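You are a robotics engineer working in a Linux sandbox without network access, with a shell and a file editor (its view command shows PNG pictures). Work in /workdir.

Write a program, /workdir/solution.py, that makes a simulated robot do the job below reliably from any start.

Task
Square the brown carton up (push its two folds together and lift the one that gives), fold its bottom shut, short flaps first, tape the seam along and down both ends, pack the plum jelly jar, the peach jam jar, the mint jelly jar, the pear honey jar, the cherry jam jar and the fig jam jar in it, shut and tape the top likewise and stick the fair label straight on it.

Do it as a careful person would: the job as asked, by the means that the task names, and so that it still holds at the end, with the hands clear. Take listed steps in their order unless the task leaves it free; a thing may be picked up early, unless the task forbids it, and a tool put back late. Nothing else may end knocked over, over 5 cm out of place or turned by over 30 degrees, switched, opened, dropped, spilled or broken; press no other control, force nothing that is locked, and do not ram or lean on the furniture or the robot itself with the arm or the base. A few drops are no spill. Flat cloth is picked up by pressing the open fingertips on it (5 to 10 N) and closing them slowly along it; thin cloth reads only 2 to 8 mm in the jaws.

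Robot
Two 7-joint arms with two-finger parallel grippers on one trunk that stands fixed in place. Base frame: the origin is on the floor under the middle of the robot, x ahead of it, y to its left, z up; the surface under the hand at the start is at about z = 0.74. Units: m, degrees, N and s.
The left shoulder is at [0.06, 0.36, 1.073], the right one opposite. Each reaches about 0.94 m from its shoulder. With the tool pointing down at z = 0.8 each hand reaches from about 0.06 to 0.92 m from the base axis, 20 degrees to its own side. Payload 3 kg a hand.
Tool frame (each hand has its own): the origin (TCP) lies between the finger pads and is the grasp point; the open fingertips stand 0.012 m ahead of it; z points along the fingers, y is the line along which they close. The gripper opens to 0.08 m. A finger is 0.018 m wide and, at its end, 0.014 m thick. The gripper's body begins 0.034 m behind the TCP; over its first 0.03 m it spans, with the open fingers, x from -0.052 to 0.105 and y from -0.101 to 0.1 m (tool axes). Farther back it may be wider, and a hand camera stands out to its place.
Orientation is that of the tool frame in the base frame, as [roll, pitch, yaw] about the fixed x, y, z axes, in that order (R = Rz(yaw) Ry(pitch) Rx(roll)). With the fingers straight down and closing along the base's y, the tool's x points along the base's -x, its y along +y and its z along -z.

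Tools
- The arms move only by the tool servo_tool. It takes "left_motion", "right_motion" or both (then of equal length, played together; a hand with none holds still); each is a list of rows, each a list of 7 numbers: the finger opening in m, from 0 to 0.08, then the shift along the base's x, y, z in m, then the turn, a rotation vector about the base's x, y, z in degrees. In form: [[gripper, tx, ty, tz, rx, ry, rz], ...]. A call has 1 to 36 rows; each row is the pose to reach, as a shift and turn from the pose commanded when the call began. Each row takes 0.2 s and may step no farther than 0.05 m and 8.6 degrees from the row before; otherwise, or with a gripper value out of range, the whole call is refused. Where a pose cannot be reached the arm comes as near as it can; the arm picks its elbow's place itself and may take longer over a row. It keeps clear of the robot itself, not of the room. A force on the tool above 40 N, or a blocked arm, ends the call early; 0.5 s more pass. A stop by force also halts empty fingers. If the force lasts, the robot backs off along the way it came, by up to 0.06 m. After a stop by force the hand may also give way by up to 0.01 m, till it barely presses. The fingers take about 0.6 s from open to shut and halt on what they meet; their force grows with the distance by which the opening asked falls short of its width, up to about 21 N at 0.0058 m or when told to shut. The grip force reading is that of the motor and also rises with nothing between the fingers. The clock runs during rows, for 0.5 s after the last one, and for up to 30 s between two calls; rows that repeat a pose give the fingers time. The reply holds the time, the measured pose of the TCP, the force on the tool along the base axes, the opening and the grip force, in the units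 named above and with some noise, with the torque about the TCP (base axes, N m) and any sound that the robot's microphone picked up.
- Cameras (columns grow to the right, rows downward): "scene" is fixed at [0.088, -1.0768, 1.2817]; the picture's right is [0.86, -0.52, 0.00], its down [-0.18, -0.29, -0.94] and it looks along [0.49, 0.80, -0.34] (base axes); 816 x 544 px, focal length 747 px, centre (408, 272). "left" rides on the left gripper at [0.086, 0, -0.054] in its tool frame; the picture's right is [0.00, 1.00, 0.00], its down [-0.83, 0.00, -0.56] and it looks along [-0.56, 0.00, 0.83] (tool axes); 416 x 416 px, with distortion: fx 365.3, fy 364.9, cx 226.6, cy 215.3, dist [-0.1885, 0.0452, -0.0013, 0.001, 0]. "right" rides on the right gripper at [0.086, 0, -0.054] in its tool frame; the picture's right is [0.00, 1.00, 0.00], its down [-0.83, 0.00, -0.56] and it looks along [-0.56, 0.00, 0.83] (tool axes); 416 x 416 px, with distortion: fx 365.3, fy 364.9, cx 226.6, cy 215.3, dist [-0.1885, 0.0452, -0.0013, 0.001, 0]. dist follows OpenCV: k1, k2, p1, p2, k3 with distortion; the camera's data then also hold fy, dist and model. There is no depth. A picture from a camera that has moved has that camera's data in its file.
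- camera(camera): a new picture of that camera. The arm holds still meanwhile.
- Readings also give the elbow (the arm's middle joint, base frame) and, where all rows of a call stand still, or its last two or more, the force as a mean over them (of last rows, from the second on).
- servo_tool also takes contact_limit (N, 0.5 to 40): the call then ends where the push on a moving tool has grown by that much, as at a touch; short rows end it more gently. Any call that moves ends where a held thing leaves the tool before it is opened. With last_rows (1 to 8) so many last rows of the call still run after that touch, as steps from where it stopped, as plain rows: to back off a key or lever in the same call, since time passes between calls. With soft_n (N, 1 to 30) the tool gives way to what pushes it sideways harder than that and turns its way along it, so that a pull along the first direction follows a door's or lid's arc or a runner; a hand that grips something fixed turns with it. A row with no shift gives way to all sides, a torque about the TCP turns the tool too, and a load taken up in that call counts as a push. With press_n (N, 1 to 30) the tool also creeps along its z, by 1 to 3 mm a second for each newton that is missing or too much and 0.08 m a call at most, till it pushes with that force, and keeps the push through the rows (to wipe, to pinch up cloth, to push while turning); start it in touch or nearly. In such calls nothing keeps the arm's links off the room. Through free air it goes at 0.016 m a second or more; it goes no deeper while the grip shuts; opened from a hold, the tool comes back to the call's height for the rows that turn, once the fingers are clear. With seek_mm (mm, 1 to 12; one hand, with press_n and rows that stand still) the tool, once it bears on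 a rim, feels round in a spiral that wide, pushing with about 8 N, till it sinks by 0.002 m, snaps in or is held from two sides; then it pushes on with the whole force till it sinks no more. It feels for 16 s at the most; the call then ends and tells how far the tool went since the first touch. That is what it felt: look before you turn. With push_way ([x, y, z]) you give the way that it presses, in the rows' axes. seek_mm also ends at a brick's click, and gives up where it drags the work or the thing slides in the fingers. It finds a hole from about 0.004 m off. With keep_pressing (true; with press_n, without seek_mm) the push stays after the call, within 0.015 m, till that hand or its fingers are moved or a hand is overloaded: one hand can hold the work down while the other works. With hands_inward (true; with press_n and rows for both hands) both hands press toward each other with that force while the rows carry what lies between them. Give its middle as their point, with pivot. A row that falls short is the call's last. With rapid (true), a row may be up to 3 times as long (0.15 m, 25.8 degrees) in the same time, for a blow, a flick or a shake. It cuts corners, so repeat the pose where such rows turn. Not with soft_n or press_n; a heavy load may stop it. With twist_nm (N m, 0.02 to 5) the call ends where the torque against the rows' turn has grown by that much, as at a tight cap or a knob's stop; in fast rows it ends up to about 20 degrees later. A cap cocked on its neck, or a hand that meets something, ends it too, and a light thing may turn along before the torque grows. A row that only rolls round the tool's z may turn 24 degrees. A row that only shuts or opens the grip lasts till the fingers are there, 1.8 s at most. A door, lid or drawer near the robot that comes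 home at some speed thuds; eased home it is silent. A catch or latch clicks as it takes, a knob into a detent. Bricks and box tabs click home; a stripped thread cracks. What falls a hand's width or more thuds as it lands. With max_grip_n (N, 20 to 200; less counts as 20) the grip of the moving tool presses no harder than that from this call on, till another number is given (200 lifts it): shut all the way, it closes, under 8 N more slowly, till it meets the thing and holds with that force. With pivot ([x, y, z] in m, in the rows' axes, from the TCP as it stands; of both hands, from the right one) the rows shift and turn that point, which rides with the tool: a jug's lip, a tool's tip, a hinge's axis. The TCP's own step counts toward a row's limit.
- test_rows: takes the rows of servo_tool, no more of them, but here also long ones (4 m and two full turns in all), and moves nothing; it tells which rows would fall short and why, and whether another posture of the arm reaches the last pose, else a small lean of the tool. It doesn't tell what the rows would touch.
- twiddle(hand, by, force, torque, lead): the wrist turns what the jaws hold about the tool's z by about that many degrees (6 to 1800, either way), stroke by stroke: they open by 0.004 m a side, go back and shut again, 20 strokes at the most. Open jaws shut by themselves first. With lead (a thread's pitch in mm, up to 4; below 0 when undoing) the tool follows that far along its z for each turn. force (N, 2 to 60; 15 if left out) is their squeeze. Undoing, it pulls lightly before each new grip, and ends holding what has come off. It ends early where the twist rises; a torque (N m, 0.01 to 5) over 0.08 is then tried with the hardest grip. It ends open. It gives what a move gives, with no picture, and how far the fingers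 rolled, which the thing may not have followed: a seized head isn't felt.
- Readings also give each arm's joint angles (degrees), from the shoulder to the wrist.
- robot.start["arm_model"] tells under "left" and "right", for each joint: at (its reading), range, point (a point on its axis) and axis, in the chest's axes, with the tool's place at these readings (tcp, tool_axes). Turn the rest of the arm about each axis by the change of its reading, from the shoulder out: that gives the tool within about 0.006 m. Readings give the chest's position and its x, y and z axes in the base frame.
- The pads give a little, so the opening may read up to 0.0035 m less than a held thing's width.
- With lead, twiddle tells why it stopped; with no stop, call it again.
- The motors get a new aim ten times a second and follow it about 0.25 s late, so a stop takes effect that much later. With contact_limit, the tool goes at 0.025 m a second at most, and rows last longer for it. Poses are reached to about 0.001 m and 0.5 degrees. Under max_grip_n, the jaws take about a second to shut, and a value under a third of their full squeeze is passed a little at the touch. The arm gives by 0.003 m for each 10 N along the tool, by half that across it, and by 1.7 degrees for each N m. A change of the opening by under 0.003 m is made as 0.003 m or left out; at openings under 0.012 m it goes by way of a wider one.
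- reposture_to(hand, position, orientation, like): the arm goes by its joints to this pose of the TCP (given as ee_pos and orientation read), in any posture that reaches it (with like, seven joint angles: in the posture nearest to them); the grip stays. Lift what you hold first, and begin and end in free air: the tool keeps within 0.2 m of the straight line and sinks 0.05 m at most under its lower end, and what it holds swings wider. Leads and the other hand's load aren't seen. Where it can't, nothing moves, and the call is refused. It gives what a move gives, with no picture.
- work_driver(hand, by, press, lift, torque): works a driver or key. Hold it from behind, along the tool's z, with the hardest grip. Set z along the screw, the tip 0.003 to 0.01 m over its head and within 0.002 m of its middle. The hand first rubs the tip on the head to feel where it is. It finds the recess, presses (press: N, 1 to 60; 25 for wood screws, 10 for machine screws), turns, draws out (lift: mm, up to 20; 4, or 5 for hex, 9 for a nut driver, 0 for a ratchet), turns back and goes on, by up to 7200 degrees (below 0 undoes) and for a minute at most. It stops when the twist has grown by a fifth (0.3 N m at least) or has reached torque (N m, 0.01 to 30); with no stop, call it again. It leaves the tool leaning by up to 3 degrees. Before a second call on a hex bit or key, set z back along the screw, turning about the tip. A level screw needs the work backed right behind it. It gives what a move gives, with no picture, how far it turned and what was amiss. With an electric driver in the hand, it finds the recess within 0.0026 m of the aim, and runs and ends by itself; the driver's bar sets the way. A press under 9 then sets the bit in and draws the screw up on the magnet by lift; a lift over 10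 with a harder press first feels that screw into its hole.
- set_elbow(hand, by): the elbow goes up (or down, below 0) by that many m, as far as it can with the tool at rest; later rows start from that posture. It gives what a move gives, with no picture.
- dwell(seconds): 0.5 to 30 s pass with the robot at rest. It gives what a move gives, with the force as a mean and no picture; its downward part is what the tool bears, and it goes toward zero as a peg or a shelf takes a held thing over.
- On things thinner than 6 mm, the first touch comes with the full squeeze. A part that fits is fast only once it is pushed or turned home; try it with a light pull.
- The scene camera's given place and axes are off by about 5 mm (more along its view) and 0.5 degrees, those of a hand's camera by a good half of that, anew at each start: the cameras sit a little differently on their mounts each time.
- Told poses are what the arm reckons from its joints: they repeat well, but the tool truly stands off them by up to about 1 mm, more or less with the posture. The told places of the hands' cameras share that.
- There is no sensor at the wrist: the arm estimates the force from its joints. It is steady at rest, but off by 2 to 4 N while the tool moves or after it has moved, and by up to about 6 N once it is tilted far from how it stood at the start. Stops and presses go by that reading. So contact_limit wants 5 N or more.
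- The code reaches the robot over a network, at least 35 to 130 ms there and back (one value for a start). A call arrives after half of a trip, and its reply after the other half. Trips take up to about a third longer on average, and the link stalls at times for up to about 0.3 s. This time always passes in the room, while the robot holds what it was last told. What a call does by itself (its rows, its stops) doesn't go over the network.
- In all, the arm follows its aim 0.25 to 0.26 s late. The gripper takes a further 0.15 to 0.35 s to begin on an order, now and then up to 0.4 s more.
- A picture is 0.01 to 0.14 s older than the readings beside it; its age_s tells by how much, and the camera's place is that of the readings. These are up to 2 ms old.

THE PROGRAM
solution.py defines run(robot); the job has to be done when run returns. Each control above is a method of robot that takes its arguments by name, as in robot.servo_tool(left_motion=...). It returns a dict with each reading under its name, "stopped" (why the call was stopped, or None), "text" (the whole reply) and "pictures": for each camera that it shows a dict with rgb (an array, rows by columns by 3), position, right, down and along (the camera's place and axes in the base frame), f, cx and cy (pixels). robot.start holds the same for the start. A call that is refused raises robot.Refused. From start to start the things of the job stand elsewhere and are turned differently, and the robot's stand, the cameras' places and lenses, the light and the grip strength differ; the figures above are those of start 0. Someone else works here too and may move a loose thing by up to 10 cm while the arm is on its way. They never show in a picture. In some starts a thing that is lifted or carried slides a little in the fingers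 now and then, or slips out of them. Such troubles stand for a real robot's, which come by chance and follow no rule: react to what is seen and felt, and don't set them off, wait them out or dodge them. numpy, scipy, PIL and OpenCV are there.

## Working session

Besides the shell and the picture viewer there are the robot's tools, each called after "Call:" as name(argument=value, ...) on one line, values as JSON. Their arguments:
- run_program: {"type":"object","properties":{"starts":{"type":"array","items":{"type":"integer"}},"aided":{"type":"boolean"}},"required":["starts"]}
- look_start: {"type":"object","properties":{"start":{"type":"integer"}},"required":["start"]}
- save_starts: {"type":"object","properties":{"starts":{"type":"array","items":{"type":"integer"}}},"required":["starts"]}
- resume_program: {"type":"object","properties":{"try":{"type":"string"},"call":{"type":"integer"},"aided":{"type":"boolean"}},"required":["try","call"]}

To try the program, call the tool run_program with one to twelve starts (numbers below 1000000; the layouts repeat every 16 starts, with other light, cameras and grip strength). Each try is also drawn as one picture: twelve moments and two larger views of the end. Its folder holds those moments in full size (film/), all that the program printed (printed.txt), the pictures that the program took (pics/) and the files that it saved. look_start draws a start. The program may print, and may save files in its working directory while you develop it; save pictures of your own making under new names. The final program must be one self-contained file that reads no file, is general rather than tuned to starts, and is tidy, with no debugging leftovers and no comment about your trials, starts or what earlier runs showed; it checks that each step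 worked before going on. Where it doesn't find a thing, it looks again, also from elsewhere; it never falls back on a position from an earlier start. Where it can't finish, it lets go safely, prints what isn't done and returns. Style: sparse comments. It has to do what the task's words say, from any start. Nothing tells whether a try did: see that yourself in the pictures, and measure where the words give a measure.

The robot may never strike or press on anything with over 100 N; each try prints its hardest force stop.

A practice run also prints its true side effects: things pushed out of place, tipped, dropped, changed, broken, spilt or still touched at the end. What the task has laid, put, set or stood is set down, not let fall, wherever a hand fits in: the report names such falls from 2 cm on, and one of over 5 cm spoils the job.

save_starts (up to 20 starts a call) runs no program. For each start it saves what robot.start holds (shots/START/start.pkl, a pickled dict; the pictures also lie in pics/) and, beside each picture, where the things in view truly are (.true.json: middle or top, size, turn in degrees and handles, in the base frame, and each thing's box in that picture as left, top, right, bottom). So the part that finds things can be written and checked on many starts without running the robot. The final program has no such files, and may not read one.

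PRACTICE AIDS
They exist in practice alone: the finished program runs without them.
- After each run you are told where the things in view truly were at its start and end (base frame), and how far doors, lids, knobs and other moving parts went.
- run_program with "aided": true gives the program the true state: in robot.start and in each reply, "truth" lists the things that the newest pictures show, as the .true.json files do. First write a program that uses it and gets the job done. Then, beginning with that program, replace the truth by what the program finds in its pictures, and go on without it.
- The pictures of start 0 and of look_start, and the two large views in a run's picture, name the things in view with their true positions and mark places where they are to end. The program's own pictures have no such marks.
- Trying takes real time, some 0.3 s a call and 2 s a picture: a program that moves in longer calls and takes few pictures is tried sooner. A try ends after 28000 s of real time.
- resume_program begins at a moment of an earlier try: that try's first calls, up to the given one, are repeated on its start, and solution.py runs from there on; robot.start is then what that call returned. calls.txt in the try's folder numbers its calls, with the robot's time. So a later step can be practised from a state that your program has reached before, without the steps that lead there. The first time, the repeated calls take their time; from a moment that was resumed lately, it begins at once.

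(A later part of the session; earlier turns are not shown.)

```bash
cd /workdir; ls; wc -l src/*.py dev/*.py
```

```text
__pycache__
dev
pics
runs
shots
solution.py
src
start0
v
    64 src/a_geo.py
   114 src/b_see.py
   242 src/c_fit.py
   110 src/d_arms.py
   145 src/e_poses.py
   518 src/f_job.py
    19 dev/T.py
   147 dev/base.py
     8 dev/brief.py
    10 dev/build.py
    37 dev/cam.py
    83 dev/dbg.py
    62 dev/dry.py
    15 dev/e1.py
    28 dev/feas.py
    13 dev/gunh.py
    46 dev/kin.py
    30 dev/mock.py
    16 dev/mont.py
    11 dev/seg.py
   338 dev/steps.py
  2056 total
```

```bash
cd /workdir; cat src/a_geo.py src/b_see.py src/d_arms.py src/e_poses.py
```

```text
"""Erects, packs, tapes and labels the carton."""
import math
from itertools import permutations, product

import cv2
import numpy as np
from scipy.optimize import least_squares
from scipy.spatial.transform import Rotation

X, Y, Z = np.eye(3)
HANDS = ("left", "right")
SIDE = {"left": 1, "right": -1}
TABLE = 0.74
BOARD = 0.0035
LONG, SHORT, HIGH, FLAP = 0.21, 0.145, 0.091, 0.074
HALF_L, HALF_N = LONG / 2 + BOARD, SHORT / 2 + BOARD
LID = TABLE + 0.065
LABEL_Z = TABLE + 0.075


class Failed(Exception):
    pass


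def vec(*a):
    return np.array(a, float)


def unit(v):
    return np.asarray(v, float) / np.linalg.norm(v)


def sind(a):
    return math.sin(math.radians(a))


def cosd(a):
    return math.cos(math.radians(a))


def turn(axis, deg):
    return Rotation.from_rotvec(unit(axis) * math.radians(deg)).as_matrix()


def heading(deg):
    return vec(cosd(deg), sind(deg), 0)


def angle_between(A, B):
    return math.degrees(Rotation.from_matrix(A @ B.T).magnitude())


def apart(p, q):
    return math.hypot(p[0] - q[0], p[1] - q[1])


def tool(z, x):
    """Tool axes with the fingers along z and the camera on the side of x."""
    z = unit(z)
    x = unit(x - z * (z @ x))
    return np.column_stack([x, np.cross(z, x), z])


DOWN = tool(-Z, -X)


# ---------------------------------------------------------------- seeing

TABLE_COLOUR = vec(0.84, 1.0, 0.80)


class View:
    """A picture, in colours relative to the table's, and its camera."""

    def __init__(self, picture, gain=None, mount=np.zeros(6)):
        rgb = np.asarray(picture["rgb"], np.float32)
        if gain is None:
            green = (rgb[..., 1] > 1.08 * rgb[..., 0]) & (rgb[..., 1] > rgb[..., 2])
            gain = TABLE_COLOUR / np.median(rgb[green] if green.any() else rgb[0], 0)
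        self.gain, self.rgb = gain, rgb * np.float32(gain)
        self.focal = vec(picture["f"], picture.get("fy", picture["f"]))
        self.centre = vec(picture["cx"], picture["cy"])
        self.dist = picture.get("dist", np.zeros(5))
        axes = np.array([picture["right"], picture["down"], picture["along"]], float)
        self.told = np.array(picture["position"], float), Rotation.from_matrix(axes).as_matrix()
        small = self.rgb[::4, ::4]
        self.card = is_card(small).astype(int) - is_table(small)
        self.remount(mount)

    def remount(self, mount):
        self.eye = self.told[0] + mount[:3] @ self.told[1]
        self.axes = Rotation.from_rotvec(mount[3:]).as_matrix() @ self.told[1]

    def project(self, points):
        q = (points - self.eye) @ self.axes.T
        xy = q[..., :2] / np.maximum(q[..., 2:], 0.01)
        x, y = xy[..., :1], xy[..., 1:]
        r2 = np.minimum(x * x + y * y, 1.5)
        k1, k2, p1, p2, k3 = self.dist
        skew = np.concatenate([2 * p1 * x * y + p2 * (r2 + 2 * x * x), p1 * (r2 + 2 * y * y) + 2 * p2 * x * y], -1)
        return (xy * (1 + r2 * (k1 + r2 * (k2 + r2 * k3))) + skew) * self.focal + self.centre

    def shows(self, uv, margin=0):
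        return ((uv >= margin) & (uv <= vec(*self.rgb.shape[1::-1]) - 1 - margin)).all(-1)

    def sample(self, uv):
        return cv2.remap(self.rgb, uv.astype(np.float32), None, cv2.INTER_LINEAR)

    def along(self, start, end):
        return self.sample(self.project(np.linspace(start, end, 40)[None]))[0]

    def plan(self, corner, size, step):
        """The level plane through corner, from above: rows run along x, columns along y."""
        x, y = np.meshgrid(np.arange(0, size[0], step), np.arange(0, size[1], step), indexing="ij")
        return self.sample(self.project(corner + np.stack([x, y, 0 * x], -1)))


def disc(radius):
    k = np.arange(-math.ceil(radius), math.ceil(radius) + 1)
    return (np.hypot(*np.meshgrid(k, k)) <= radius).astype(np.uint8)


def warmth(rgb):
    """Above zero on card, tape and the gun, below zero on the table."""
    return rgb[..., 0] - 1.03 * rgb[..., 1]


def is_table(rgb):
    r, g, b = np.moveaxis(rgb, -1, 0)
    return (r < 0.94 * g) & (r > 0.7 * g) & (b < 0.95 * g) & (g > 0.25)


def is_red(rgb):
    return (rgb[..., 0] > 0.6) & (rgb[..., 0] > 2.2 * rgb[..., 1]) & (rgb[..., 2] > 0.65 * rgb[..., 1])


def is_card(rgb):
    r, g, b = np.moveaxis(rgb, -1, 0)
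    return (r > 1.12 * g) & (r < 1.5 * g) & (b < 0.82 * g) & (b > 0.45 * g)


def is_tape(rgb):
    return (rgb[..., 2] < 0.47 * rgb[..., 0]) & (rgb[..., 0] > 1.25 * rgb[..., 1])


def whiteness(rgb):
    return rgb[..., 2] - 1.15


def gingham(rgb):
    r, g, b = np.moveaxis(rgb, -1, 0)
    return (r > 0.8) & (r > 0.95 * g) & (np.abs(g - 1.06 * b) < 0.11 * r)


def lid_centre(view, guess):
    step, half = 0.0004, 0.04
    corner = vec(guess[0] - half, guess[1] - half, LID)
    mask = gingham(view.plan(corner, (2 * half, 2 * half), step)).astype(np.float32)
    inner, outer = disc(0.023 / step), disc(0.026 / step)
    pad = (len(outer) - len(inner)) // 2
    score = cv2.matchTemplate(mask, (2.0 * np.pad(inner, pad) - outer).astype(np.float32), cv2.TM_CCORR)
    if score.max() < 0.6 * inner.sum():
        return None
    at = np.argwhere(score >= 0.99 * score.max()).mean(0) + len(outer) // 2
    centre = corner + step * vec(*at, 0)
    rim = centre + 0.027 * np.array([X, -X, Y, -Y])
    return centre if view.shows(view.project(rim)).all() else None


def find_lids(view):
    """Middles of the chequered lids of all upright jars in the view."""
    step, corner = 0.002, vec(0.5, -0.84, LID)
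    blurred = cv2.GaussianBlur(view.plan(corner, (0.56, 1.48), step), (0, 0), 2)
    pink = gingham(blurred) & (blurred[..., 0] > 1.22 * blurred[..., 1]) & (blurred[..., 1] > 0.6)
    cores = cv2.erode(pink.astype(np.uint8), disc(7), borderValue=0)
    middles = cv2.connectedComponentsWithStats(cores)[3][1:]
    lids = [lid_centre(view, corner + step * vec(row, column, 0)) for column, row in middles]
    return [lid for lid in lids if lid is not None]


# ---------------------------------------------------------------- moving
# A pose is (position, axes, opening); an item that is None or left out stays as it is.


def raised(pose, by):
    return (pose[0] + by * Z, *pose[1:])


def sweep(start, end, by=7.0):
    return np.linspace(start, end, math.ceil(abs(end - start) / by) + 1)[1:]


def lean(out, deg):
    """Fingers down, with the wrist leaning to the side where the camera is."""
    return tool(-Z * cosd(deg) - out * sind(deg), out)


def touch(point, R, normal, opening, side=None):
    """Pose whose fingertips, or only the one on the given side, lie against a face at the point."""
    y = 0.0 if side is None else np.sign(R[:, 1] @ side) * (opening / 2 + 0.007)
    wide = opening / 2 + 0.014 if side is None else 0.007
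    stand_off = 0.009 * abs(R[:, 0] @ normal) + wide * abs(R[:, 1] @ normal)
    return point + stand_off * normal - R @ vec(0, y, 0.012), R, opening


def looking_at(point, yaw, distance):
    """Fingers down, with the camera looking at the point from the direction yaw."""
    R = tool(-Z, heading(yaw))
    return point + R @ (distance * vec(0.562, 0, -0.827) - vec(0.086, 0, -0.054)), R


class Arms:
    def __init__(self, robot):
        self.robot, self.state, self.heard = robot, robot.start, ""
        self.aim = {h: self.pose(h) for h in HANDS}
        self.grip = {h: float(np.clip(self.opening(h), 0, 0.08)) for h in HANDS}
        self.gain = dict.fromkeys(HANDS)
        self.mount = {h: np.zeros(6) for h in HANDS}

    def pose(self, h):
        axes = Rotation.from_euler("xyz", self.state[h + "_orientation"], degrees=True).as_matrix()
        return np.array(self.state[h + "_ee_pos"], float), axes

    def force(self, h):
        return np.array(self.state[h + "_ft_force"], float)

    def opening(self, h):
        return self.state[h + "_opening"]

    def trace(self, ways, step, deg):
        """Small steps through the poses, in time with each other for both hands."""
        paths = {h: [(*self.aim[h], self.grip[h])] for h in ways}
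        for k in range(max(map(len, ways.values()))):
            legs = {}
            for h, way in ways.items():
                start, asked = paths[h][-1], (*way[min(k, len(way) - 1)], None, None, None)
                legs[h] = start, [old if new is None else new for old, new in zip(start, asked)]
            count = math.ceil(max(max(np.linalg.norm(b[0] - a[0]) / step, angle_between(b[1], a[1]) / deg, 1)
                                  for a, b in legs.values()))
            for h, (a, b) in legs.items():
                spin = Rotation.from_matrix(b[1] @ a[1].T).as_rotvec()
                paths[h] += [(a[0] + (b[0] - a[0]) * t, Rotation.from_rotvec(spin * t).as_matrix() @ a[1], b[2])
                             for t in np.linspace(0, 1, count + 1)[1:]]
        return {h: path[1:] for h, path in paths.items()}

    def rows(self, paths):
        return {h + "_motion": [[float(g), *map(float, p - self.aim[h][0]),
                                 *map(float, Rotation.from_matrix(R @ self.aim[h][1].T).as_rotvec(degrees=True))]
                                for p, R, g in path] for h, path in paths.items()}

    def move(self, ways, step=0.045, deg=8.0, **options):
        paths, self.heard = self.trace(ways, step, deg), ""
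        for first in range(0, max(map(len, paths.values())), 36):
            part = {h: path[first:first + 36] for h, path in paths.items()}
            self.state = self.robot.servo_tool(**self.rows(part), **options)
            lines = self.state["text"].split("\n")
            self.heard += "".join(line for line in lines if "heard" in line)
            trouble = self.state["stopped"] or next((line for line in lines if "out of reach" in line), None)
            for h, path in part.items():
                self.aim[h], self.grip[h] = self.pose(h) if trouble else path[-1][:2], path[-1][2]
            if trouble:
                raise Failed(trouble)

    def go(self, h, *way, **options):
        self.move({h: way}, **options)

    def both(self, way, **options):
        self.move({h: way(h) for h in HANDS}, **options)

    def shut(self, h):
        self.go(h, (None, None, 0.0))
        return self.opening(h)

    def wait(self, seconds):
        self.state = self.robot.dwell(seconds=seconds)

    def reposture(self, h, pose, like):
        angles = Rotation.from_matrix(pose[1]).as_euler("xyz", degrees=True)
        self.state = self.robot.reposture_to(hand=h, position=pose[0].tolist(), orientation=angles.tolist(),
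                                             like=[float(q) for q in like])
        self.aim[h] = self.pose(h)
        if np.linalg.norm(self.aim[h][0] - pose[0]) > 0.02:
            raise Failed("the arm didn't reach its new posture")

    def look(self, h):
        view = View(self.robot.camera(camera=h)["pictures"][h], self.gain[h], self.mount[h])
        self.gain[h] = view.gain
        return view


# ---------------------------------------------------------------- poses on the carton

ROLLER = 0.012
GUN_GRIP = vec(0.033, 0, -0.004)
GUN_ROLLER = vec(0.208, -0.034, 0)
# The gun is gripped at the tilt at which its handle rests against the hand, so that it cannot sag.
GUN_TILT = 16


def pinch(hinge, along, out, bend, opening=None):
    """Pose that holds a long flap by its faces; it runs from the hinge along, and faces out."""
    z = -(along * cosd(bend) + out * sind(bend))
    y = out * cosd(bend) - along * sind(bend)
    return hinge - 0.055 * z, np.column_stack([np.cross(y, z), y, z]), opening


def nip(tips, ahead, pitch, opening=None):
    """Pose with one finger above the other, pointing ahead and down to the given point."""
    z, y = ahead * cosd(pitch) - Z * sind(pitch), Z * cosd(pitch) + ahead * sind(pitch)
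    return tips - 0.012 * z, np.column_stack([np.cross(y, z), y, z]), opening


class Sleeve:
    """The carton lying on a long wall: x runs through it, away from the robot, and y to the left fold."""

    def __init__(self, p):
        self.origin, self.axes, self.corner = vec(p[0], p[1], TABLE), turn(Z, p[2] + 90), p[3]

    def at(self, x, y, z):
        return self.origin + self.axes @ vec(x, y, z)

    def edge(self, point, R, opening):
        """Pose with the camera-side edge of the fingertips at the point."""
        return point - self.axes @ R @ vec(0.009, 0, 0.012), self.axes @ R, opening

    def fold(self, h, y, z, tilt):
        inward = -SIDE[h] * Y
        return self.edge(self.at(0, y, z), tool(inward * sind(tilt) - Z * cosd(tilt), inward), 0.04)

    def left_fold(self, gap, tilt=6):
        return self.fold("left", LONG / 2 + gap, 0.0025 + 0.00004 * (tilt - 6), tilt)

    def right_fold(self, gap, corner=1):
        return self.fold("right", -LONG / 2 - SHORT * cosd(corner) - gap, BOARD + SHORT * sind(corner), 12)

    def right_wall(self, corner, gap=0.0):
        up, out = vec(-cosd(corner), sind(corner)), vec(-sind(corner), -cosd(corner))
        below = -up if corner > 78 else vec(sind(12), -cosd(12))
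        y, z = vec(-LONG / 2 - gap, BOARD) + SHORT * up + BOARD * out + 0.015 * below
        return self.fold("right", y, z, 12)

    def lower_flap(self, back, above):
        tip = self.at(-HIGH / 2 - FLAP + 0.007 - back, -0.03, BOARD + above)
        return self.edge(tip, turn(Y, -58) @ DOWN, 0.07)

    def upper_flap(self):
        hinge = self.at(-HIGH / 2, -SHORT * cosd(self.corner), 1.5 * BOARD + SHORT * sind(self.corner))
        return pinch(hinge, -self.axes[:, 0], Z, 8, 0.06)


class Box:
    """The standing carton: l runs along its seam, away from the robot, n to the left, z up from its rim.

    A flap's angle is 0 when it stands straight up and 90 when it is shut."""

    def __init__(self, p, upright):
        self.origin, self.yaw = vec(p[0], p[1], rim_height(upright)), p[2]
        self.l, self.n = heading(p[2]), heading(p[2] + 90)

    def at(self, l, n, z):
        return self.origin + l * self.l + n * self.n + z * Z

    def flap(self, out, angle, r, off):
        """A point r from the hinge and off the middle of the board, and the flap's outward normal."""
        half, drop = (HALF_N, 0) if abs(out @ self.n) > 0.5 else (HALF_L, 0.004)
        normal = out * cosd(angle) + Z * sind(angle)
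        hinge = self.at(0, 0, -drop) + (half - BOARD / 2) * out
        return hinge + r * (Z * cosd(angle) - out * sind(angle)) + off * normal, normal

    def pinch(self, opening=None):
        return pinch(self.at(0, HALF_N - BOARD / 2, 0), Z, self.n, 2, opening)

    def push_short(self, h, angle, gap=0.0):
        out = -SIDE[h] * self.l
        r = np.interp(angle, (0, 50, 90, 130), (0.052, 0.042, 0.028, 0.026))
        R = turn(np.cross(Z, out), np.interp(angle, (0, 60), (-10, 8))) @ lean(SIDE[h] * self.n, 10)
        point, normal = self.flap(out, angle, r, BOARD / 2 + gap)
        return touch(point, R, normal, 0.08, -out)

    def pull_short(self, h, angle, gap=0.0):
        """The outer finger takes a spread short flap by its edge, then by its face, near the hand's own side."""
        out, aside = -SIDE[h] * self.l, SIDE[h] * self.n
        R, opening = lean(aside, 15), 0.08
        if h == "right":
            R, opening = turn(self.n, np.interp(angle, (-60, 20), (-6, 0))) @ R, 0.045
        if angle < 0:
            edge = self.flap(out, angle, FLAP, BOARD / 2)[0]
            return touch(edge + 0.013 * R[:, 2] + gap * out + 0.048 * aside, R, out, opening, out)
        point, normal = self.flap(out, angle, 0.061, BOARD / 2 + gap)
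        return touch(point + 0.048 * aside, R, normal, opening, out)

    def push_long(self, h, angle, gap=0.0, tilt=24):
        out = SIDE[h] * self.n
        R = lean(out, tilt)
        if angle < -tilt:
            edge = self.flap(out, angle, FLAP, BOARD / 2)[0]
            return touch(edge + 0.016 * R[:, 2] + gap * R[:, 0], R, R[:, 0], 0.06)
        point, normal = self.flap(out, angle, 0.056, BOARD / 2 + gap)
        return touch(point, R, normal, 0.06)

    def spread_long(self, h, angle, gap=0.0):
        out = SIDE[h] * self.n
        point, normal = self.flap(out, angle, 0.054, -BOARD / 2 - gap - 0.004 * (angle > -5))
        return touch(point, lean(out, 10), -normal, 0.06)

    def spread_short(self, h, angle, gap=0.0):
        out = -SIDE[h] * self.l
        R, opening = lean(SIDE[h] * self.n, 12), 0.06
        if h == "right":
            R, opening = turn(self.n, np.interp(angle, (-45, 0), (-12, -3))) @ R, 0.036
        point, normal = self.flap(out, angle, 0.05, -BOARD / 2 - gap)
        return touch(point, R, -normal, opening, -out)

    def clamp(self, angle, press=0.0):
        """One fingertip on each long flap near the robot's end; the jaws close along the flaps' arcs."""
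        point = self.flap(self.n, angle, 0.056, BOARD / 2)[0] - self.origin
        opening = np.clip(2 * point @ self.n, 0.03, 0.08)
        return touch(self.at(-0.072, 0, point[2] - press), lean(-self.l, 12), Z, opening)

    def steady(self, above):
        return touch(self.at(0, 0.056, BOARD / 2 + above), lean(self.n, 38), Z, 0.07)

    def roller(self, l, z, swing):
        """Pose of the hand that holds the gun's roller there; at swing 0 the gun hangs straight down."""
        x, across = self.l * sind(swing) - Z * cosd(swing), -self.n
        gun = np.column_stack([x, np.cross(across, x), across])
        return self.at(l, 0, z) + gun @ (GUN_GRIP - GUN_ROLLER), gun @ turn(Y, -GUN_TILT) @ DOWN

    def squeeze(self, h, roll, height, gap):
        """The fingertips on a long wall, rolled about the axis across the carton."""
        out, tilt = SIDE[h] * self.n, 9 * cosd(roll)
        R = turn(self.n, roll) @ tool(-out * cosd(tilt) - Z * sind(tilt), -Z)
        return touch(vec(*self.origin[:2], TABLE + height) + (HALF_N + gap) * out, R, out, 0.08)
```

```bash
cd /workdir; cat src/c_fit.py
```

```text
def block(corner, a, b, c):
    return corner + np.array(list(product((0, 1), repeat=3))) @ np.array([a, b, c])


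def drum(foot, radius, height):
    ring = radius * np.array([heading(a) for a in range(0, 360, 12)])
    return foot + np.vstack([ring, ring + height * Z])


def outline(view, solids):
    """Points on the silhouette of convex solids, as weights of their corners, with pixel and outward normal."""
    corners = np.vstack(solids)
    pixels = view.project(corners).astype(np.float32)
    mask = np.zeros(view.rgb.shape[:2], np.uint8)
    rims, normals, first = [], [], 0
    for solid in solids:
        hull = first + cv2.convexHull(pixels[first:first + len(solid)], returnPoints=False).ravel()
        first += len(solid)
        ring = []
        for i, j in zip(hull, np.roll(hull, -1)):
            count = max(1, round(np.linalg.norm(corners[i] - corners[j]) / 0.005))
            weights = np.zeros((count + 1, len(corners)))
            weights[:, j] = np.linspace(0, 1, count + 1)
            weights[:, i] += 1 - weights[:, j]
            uv = view.project(weights @ corners)
            ring.append(uv)
            along = np.diff(uv, axis=0)
            rims.append((weights[1:] + weights[:-1]) / 2)
            normals.append(along[:, ::-1] * (1, -1) / (np.linalg.norm(along, axis=1)[:, None] + 1e-9))
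        cv2.fillPoly(mask, [np.round(np.clip(np.vstack(ring), -2000, 2000) * 16).astype(np.int32)], 1, shift=4)
    rims, normals = np.vstack(rims), np.vstack(normals)
    uv = view.project(rims @ corners)
    free = view.shows(uv, 6)
    for out in (2, 5):
        free &= cv2.remap(mask, (uv + out * normals).astype(np.float32)[None], None, cv2.INTER_NEAREST)[0] == 0
    return rims[free], uv[free], normals[free]


def nearest_edges(view, uv, normals, reach, feature):
    """Pixels along each normal to the nearest place where the feature drops below zero; NaN where it doesn't."""
    offsets = np.arange(-reach - 4, reach + 4.1, 0.5)
    at = uv[:, None] + offsets[:, None] * normals[:, None]
    value = np.where(view.shows(at), feature(view.sample(at)), np.nan)
    drop = value[:, :-4] - value[:, 4:]
    peak = (drop[:, 6:-6] >= drop[:, 5:-7]) & (drop[:, 6:-6] > drop[:, 7:-5]) & (drop[:, 6:-6] > 0.04)
    peak &= (value[:, 3:-13] > 0.02) & (value[:, 13:-3] < -0.03)
    rows = np.arange(len(uv))
    best = np.where(peak, np.abs(offsets[8:-8]) - 12 * np.minimum(drop[:, 6:-6], 0.3), np.inf).argmin(1)
    a, b, c = (drop[rows, best + k] for k in (5, 6, 7))
    return np.where(peak[rows, best], offsets[8:-8][best] + 0.25 * (a - c) / (a - 2 * b + c - 1e-9), np.nan)


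def fit_outline(views, shape, guess, spread, feature=warmth):
    """Moves the numbers of a shape until its silhouette lies on the edges in the views.

    Returns them with the share of the silhouette that found an edge, and their uncertainty."""
    guess, spread = np.array(guess, float), np.array(spread, float)
    now = guess.copy()
    for reach in (28, 20, 14, 9, 6, 4, 3, 3):
        solids = shape(now)
        nudged = [np.vstack(shape(now + 0.01 * step)) for step in np.diag(spread)]
        slopes, gaps = [np.zeros((0, len(now)))], [[]]
        for view in views:
            rims, uv, normals = outline(view, solids)
            if len(uv):
                gaps.append(nearest_edges(view, uv, normals, reach, feature))
                slopes.append(np.array([((view.project(rims @ c) - uv) * normals).sum(1) / 0.01 for c in nudged]).T)
        gaps, slopes = np.concatenate(gaps), np.vstack(slopes)
        found = np.isfinite(gaps)
        gap, slope, move = gaps[found], slopes[found], np.zeros(len(now))
        for scale in (reach, reach / 2, reach / 4, reach / 4):
            weight = 0.3 / (1 + ((gap - slope @ move) / scale) ** 2) ** 2
            normal = slope.T * weight @ slope + np.eye(len(now))
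            move = np.linalg.solve(normal, slope.T * weight @ gap + (guess - now) / spread)
        now += move * spread
    share = (np.abs(gap - slope @ move) < 1.5).sum() / max(len(gaps), 30)
    return now, share, np.sqrt(np.diag(np.linalg.inv(normal))) * spread


def tube(centre, l, n, h, corner, upper, lower):
    """Walls and flaps of the carton; flap angles in the order +l, -l, +n, -n, with 0 in line with the wall."""
    e = l * cosd(corner) + n * sind(corner)
    across = l * sind(corner) - n * cosd(corner)
    solids = []
    for k, (middle, out, along, half) in enumerate((
            (l * LONG / 2, across, e * SHORT, HIGH / 2 - 0.004), (-l * LONG / 2, -across, e * SHORT, HIGH / 2 - 0.004),
            (e * SHORT / 2, n, l * LONG, HIGH / 2), (-e * SHORT / 2, -n, l * LONG, HIGH / 2))):
        solids.append(block(centre + middle - along / 2 - h * half, along, out * BOARD, 2 * half * h))
        width = along - 0.007 * unit(along)
        for way, angle in ((h, upper[k]), (-h, lower[k])):
            face = out * cosd(angle) + way * sind(angle)
            hinge = centre + middle + out * BOARD / 2 + way * half
            reach = FLAP * (way * cosd(angle) - out * sind(angle))
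            solids.append(block(hinge - width / 2 - face * BOARD / 2, width, face * BOARD, reach))
    return solids


def lying_shape(p):
    """p: middle of the wall on the table, yaw of the way from the left fold to the right one, corner angle."""
    l = heading(p[2])
    centre = vec(p[0], p[1], TABLE + BOARD) + SHORT / 2 * (l * cosd(p[3]) + Z * sind(p[3]))
    return tube(centre, l, Z, np.cross(l, Z), p[3], np.zeros(4), np.zeros(4))


def standing_shape(p, upright):
    """p: middle, yaw along the seam, corner angle, angles of the four upper flaps."""
    centre = vec(p[0], p[1], rim_height(upright) - HIGH / 2)
    flaps = np.where(p[4:] > 80, 90, p[4:])
    return tube(centre, heading(p[2]), heading(p[2] + 90), Z, p[3], flaps, np.full(4, 90 * upright))


def rim_height(upright):
    return TABLE + HIGH + (BOARD / 2 if upright else FLAP)


def gun_shape(p):
    """p: the place on the handle 85 mm from its end, yaw towards the head."""
    o, x, y = vec(p[0], p[1], TABLE), heading(p[2]), heading(p[2] + 90)
    return [block(o - 0.084 * x - 0.011 * y + 0.017 * Z, 0.131 * x, 0.022 * y, 0.024 * Z),
            drum(o + 0.107 * x + 0.027 * y + 0.004 * Z, 0.054, 0.048)]


def label_shape(p, z=LABEL_Z):
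    u, v = heading(p[2]), heading(p[2] + 90)
    return [block(vec(p[0], p[1], z) - 0.05 * u - 0.038 * v, 0.1 * u, 0.076 * v, 0.0002 * Z)]


def feeder_shape(p):
    u, v = heading(p[2]), heading(p[2] + 90)
    return [block(vec(p[0], p[1], TABLE) - 0.05 * u - 0.06 * v, 0.142 * u, 0.12 * v, 0.075 * Z)]


def room(point, solids):
    """Level distance from the point to the nearest solid."""
    hulls = [cv2.convexHull(solid[:, :2].astype(np.float32)) for solid in solids]
    return min([-cv2.pointPolygonTest(hull, (point[0], point[1]), True) for hull in hulls], default=1.0)


def patches(views, z, test, close=0, trim=0):
    """Connected patches on the level z above the table top that pass the colour test in any view, as points."""
    step, corner = 0.002, vec(0.53, -0.8, z)
    mask = np.any([test(view.plan(corner, (0.55, 1.4), step)) for view in views], 0).astype(np.uint8)
    mask = cv2.morphologyEx(mask, cv2.MORPH_CLOSE, disc(close / step))
    mask = cv2.morphologyEx(mask, cv2.MORPH_OPEN, disc(trim / step))
    count, names = cv2.connectedComponents(mask)
    return [corner[:2] + step * np.argwhere(names == name) for name in range(1, count)]


def bounds(points):
    """Middle, long side, short side and yaw of the long side of the smallest rectangle round the points."""
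    middle, (a, b), yaw = cv2.minAreaRect(points.astype(np.float32))
    return vec(*middle), max(a, b), min(a, b), yaw if a > b else yaw + 90


def nearest_turn(yaw, to, period):
    return to + (yaw - to + period / 2) % period - period / 2


def best_fit(views, shape, guesses, spread, least, feature=warmth):
    fits = [fit_outline(views, shape, guess, spread, feature) for guess in guesses]
    numbers, share, _ = max(fits, key=lambda fit: fit[1], default=(None, 0, None))
    return numbers if share >= least else None


def find_gun(view):
    hubs = [p.mean(0) for p in patches([view], TABLE + 0.055, is_red, 0.004, 0.024)]
    bars = [bounds(p) for p in patches([view], TABLE + 0.04, is_red, 0.004, 0.007)]
    guesses = []
    for hub, (middle, long, short, _) in product(hubs, bars):
        if long > 0.08 and short < 0.05 and 0.09 < apart(hub, middle) < 0.16:
            yaw = math.degrees(math.atan2(*(hub - middle)[::-1])) - 12
            guesses.append([*(hub - 0.11 * heading(yaw + 14)[:2]), yaw])
    return best_fit([view], gun_shape, guesses, (0.02, 0.02, 8), 0.4)


def find_label(view, z=LABEL_Z):
    guesses = []
    for patch in patches([view], z, lambda rgb: whiteness(rgb) > 0, 0.012, 0.012):
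        middle, long, short, yaw = bounds(patch)
        if abs(long - 0.1) < 0.02 and abs(short - 0.076) < 0.015:
            ends = vec(*middle, z) + np.outer((0.038, -0.038), heading(yaw))
            bars = view.sample(view.project(ends[:, None] + np.outer(np.linspace(-0.03, 0.03, 20), heading(yaw + 90))))
            guesses.append([*middle, nearest_turn(yaw + 180 * warmth(bars).mean(1).argmax(), 0, 360)])
    return best_fit([view], lambda p: label_shape(p, z), guesses, (0.01, 0.01, 5), 0.6, whiteness)


def find_flat_carton(views):
    guesses = []
    for patch in patches(views, TABLE + 0.008, is_card, 0.01, 0.03):
        middle, long, short, yaw = bounds(patch)
        if long > 0.28 and short > 0.18:
            yaw = nearest_turn(yaw, -90, 180)
            guesses.append([*(middle - SHORT / 2 * heading(yaw)[:2]), yaw, 2])
    return best_fit(views, lying_shape, guesses, (0.02, 0.02, 8, 0.3), 0.5)


def jam_colour(view, lid):
    """Mean of the most colourful places on the side of the jar that faces the camera."""
    facing = math.degrees(math.atan2(*(view.eye - lid)[1::-1]))
    side = np.array([[lid + 0.026 * heading(facing + a) - down * Z for a in range(-50, 51, 10)]
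                     for down in np.linspace(0.022, 0.058, 10)])
    rgb = view.sample(view.project(side)).reshape(-1, 3)
    tint = rgb / rgb.sum(1, keepdims=True).clip(0.01)
    return tint[np.argsort(np.ptp(tint, axis=1))[-35:]].mean(0)


def overlap(views, solids):
    """How much more card than table the solids cover in the views."""
    total = 0
    for view in views:
        mask = np.zeros(view.card.shape, np.uint8)
        for solid in solids:
            cv2.fillConvexPoly(mask, cv2.convexHull(np.clip(view.project(solid) / 4, -999, 999).astype(np.int32)), 1)
        total += view.card[mask > 0].sum()
    return total


def find_carton(views, shape, guesses, spread):
    found = best_fit(views, shape, guesses, spread, 0.55)
    if found is None:
        shifts = np.arange(-0.12, 0.13, 0.03)
        places = [guess + np.r_[dx, dy, yaw, np.zeros(len(guess) - 3)]
                  for guess, dx, dy, yaw in product(guesses[:3], shifts, shifts, range(-45, 46, 15))]
        places.sort(key=lambda p: -overlap(views, shape(p)))
        found = best_fit(views, shape, places[:5], spread, 0.45)
    return found


def camera_mount(sightings, lids):
    """Offset of a hand camera that brings its sightings (view, lid number, pixel) of the same lids together."""
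    spread = vec(0.003, 0.003, 0.003, 0.006, 0.006, 0.006)

    def misfit(p):
        places = np.array(lids) + np.pad(p[6:].reshape(-1, 2), ((0, 0), (0, 1))) * 0.01
        for view, _, _ in sightings:
            view.remount(p[:6] * spread)
        return np.concatenate([(view.project(places[k]) - uv) / 0.6 for view, k, uv in sightings] + [p[:6]])

    fit = least_squares(misfit, np.zeros(6 + 2 * len(lids)), loss="soft_l1", f_scale=2)
    return fit.x[:6] * spread, np.abs(fit.fun[:-6]).max() * 0.6
```

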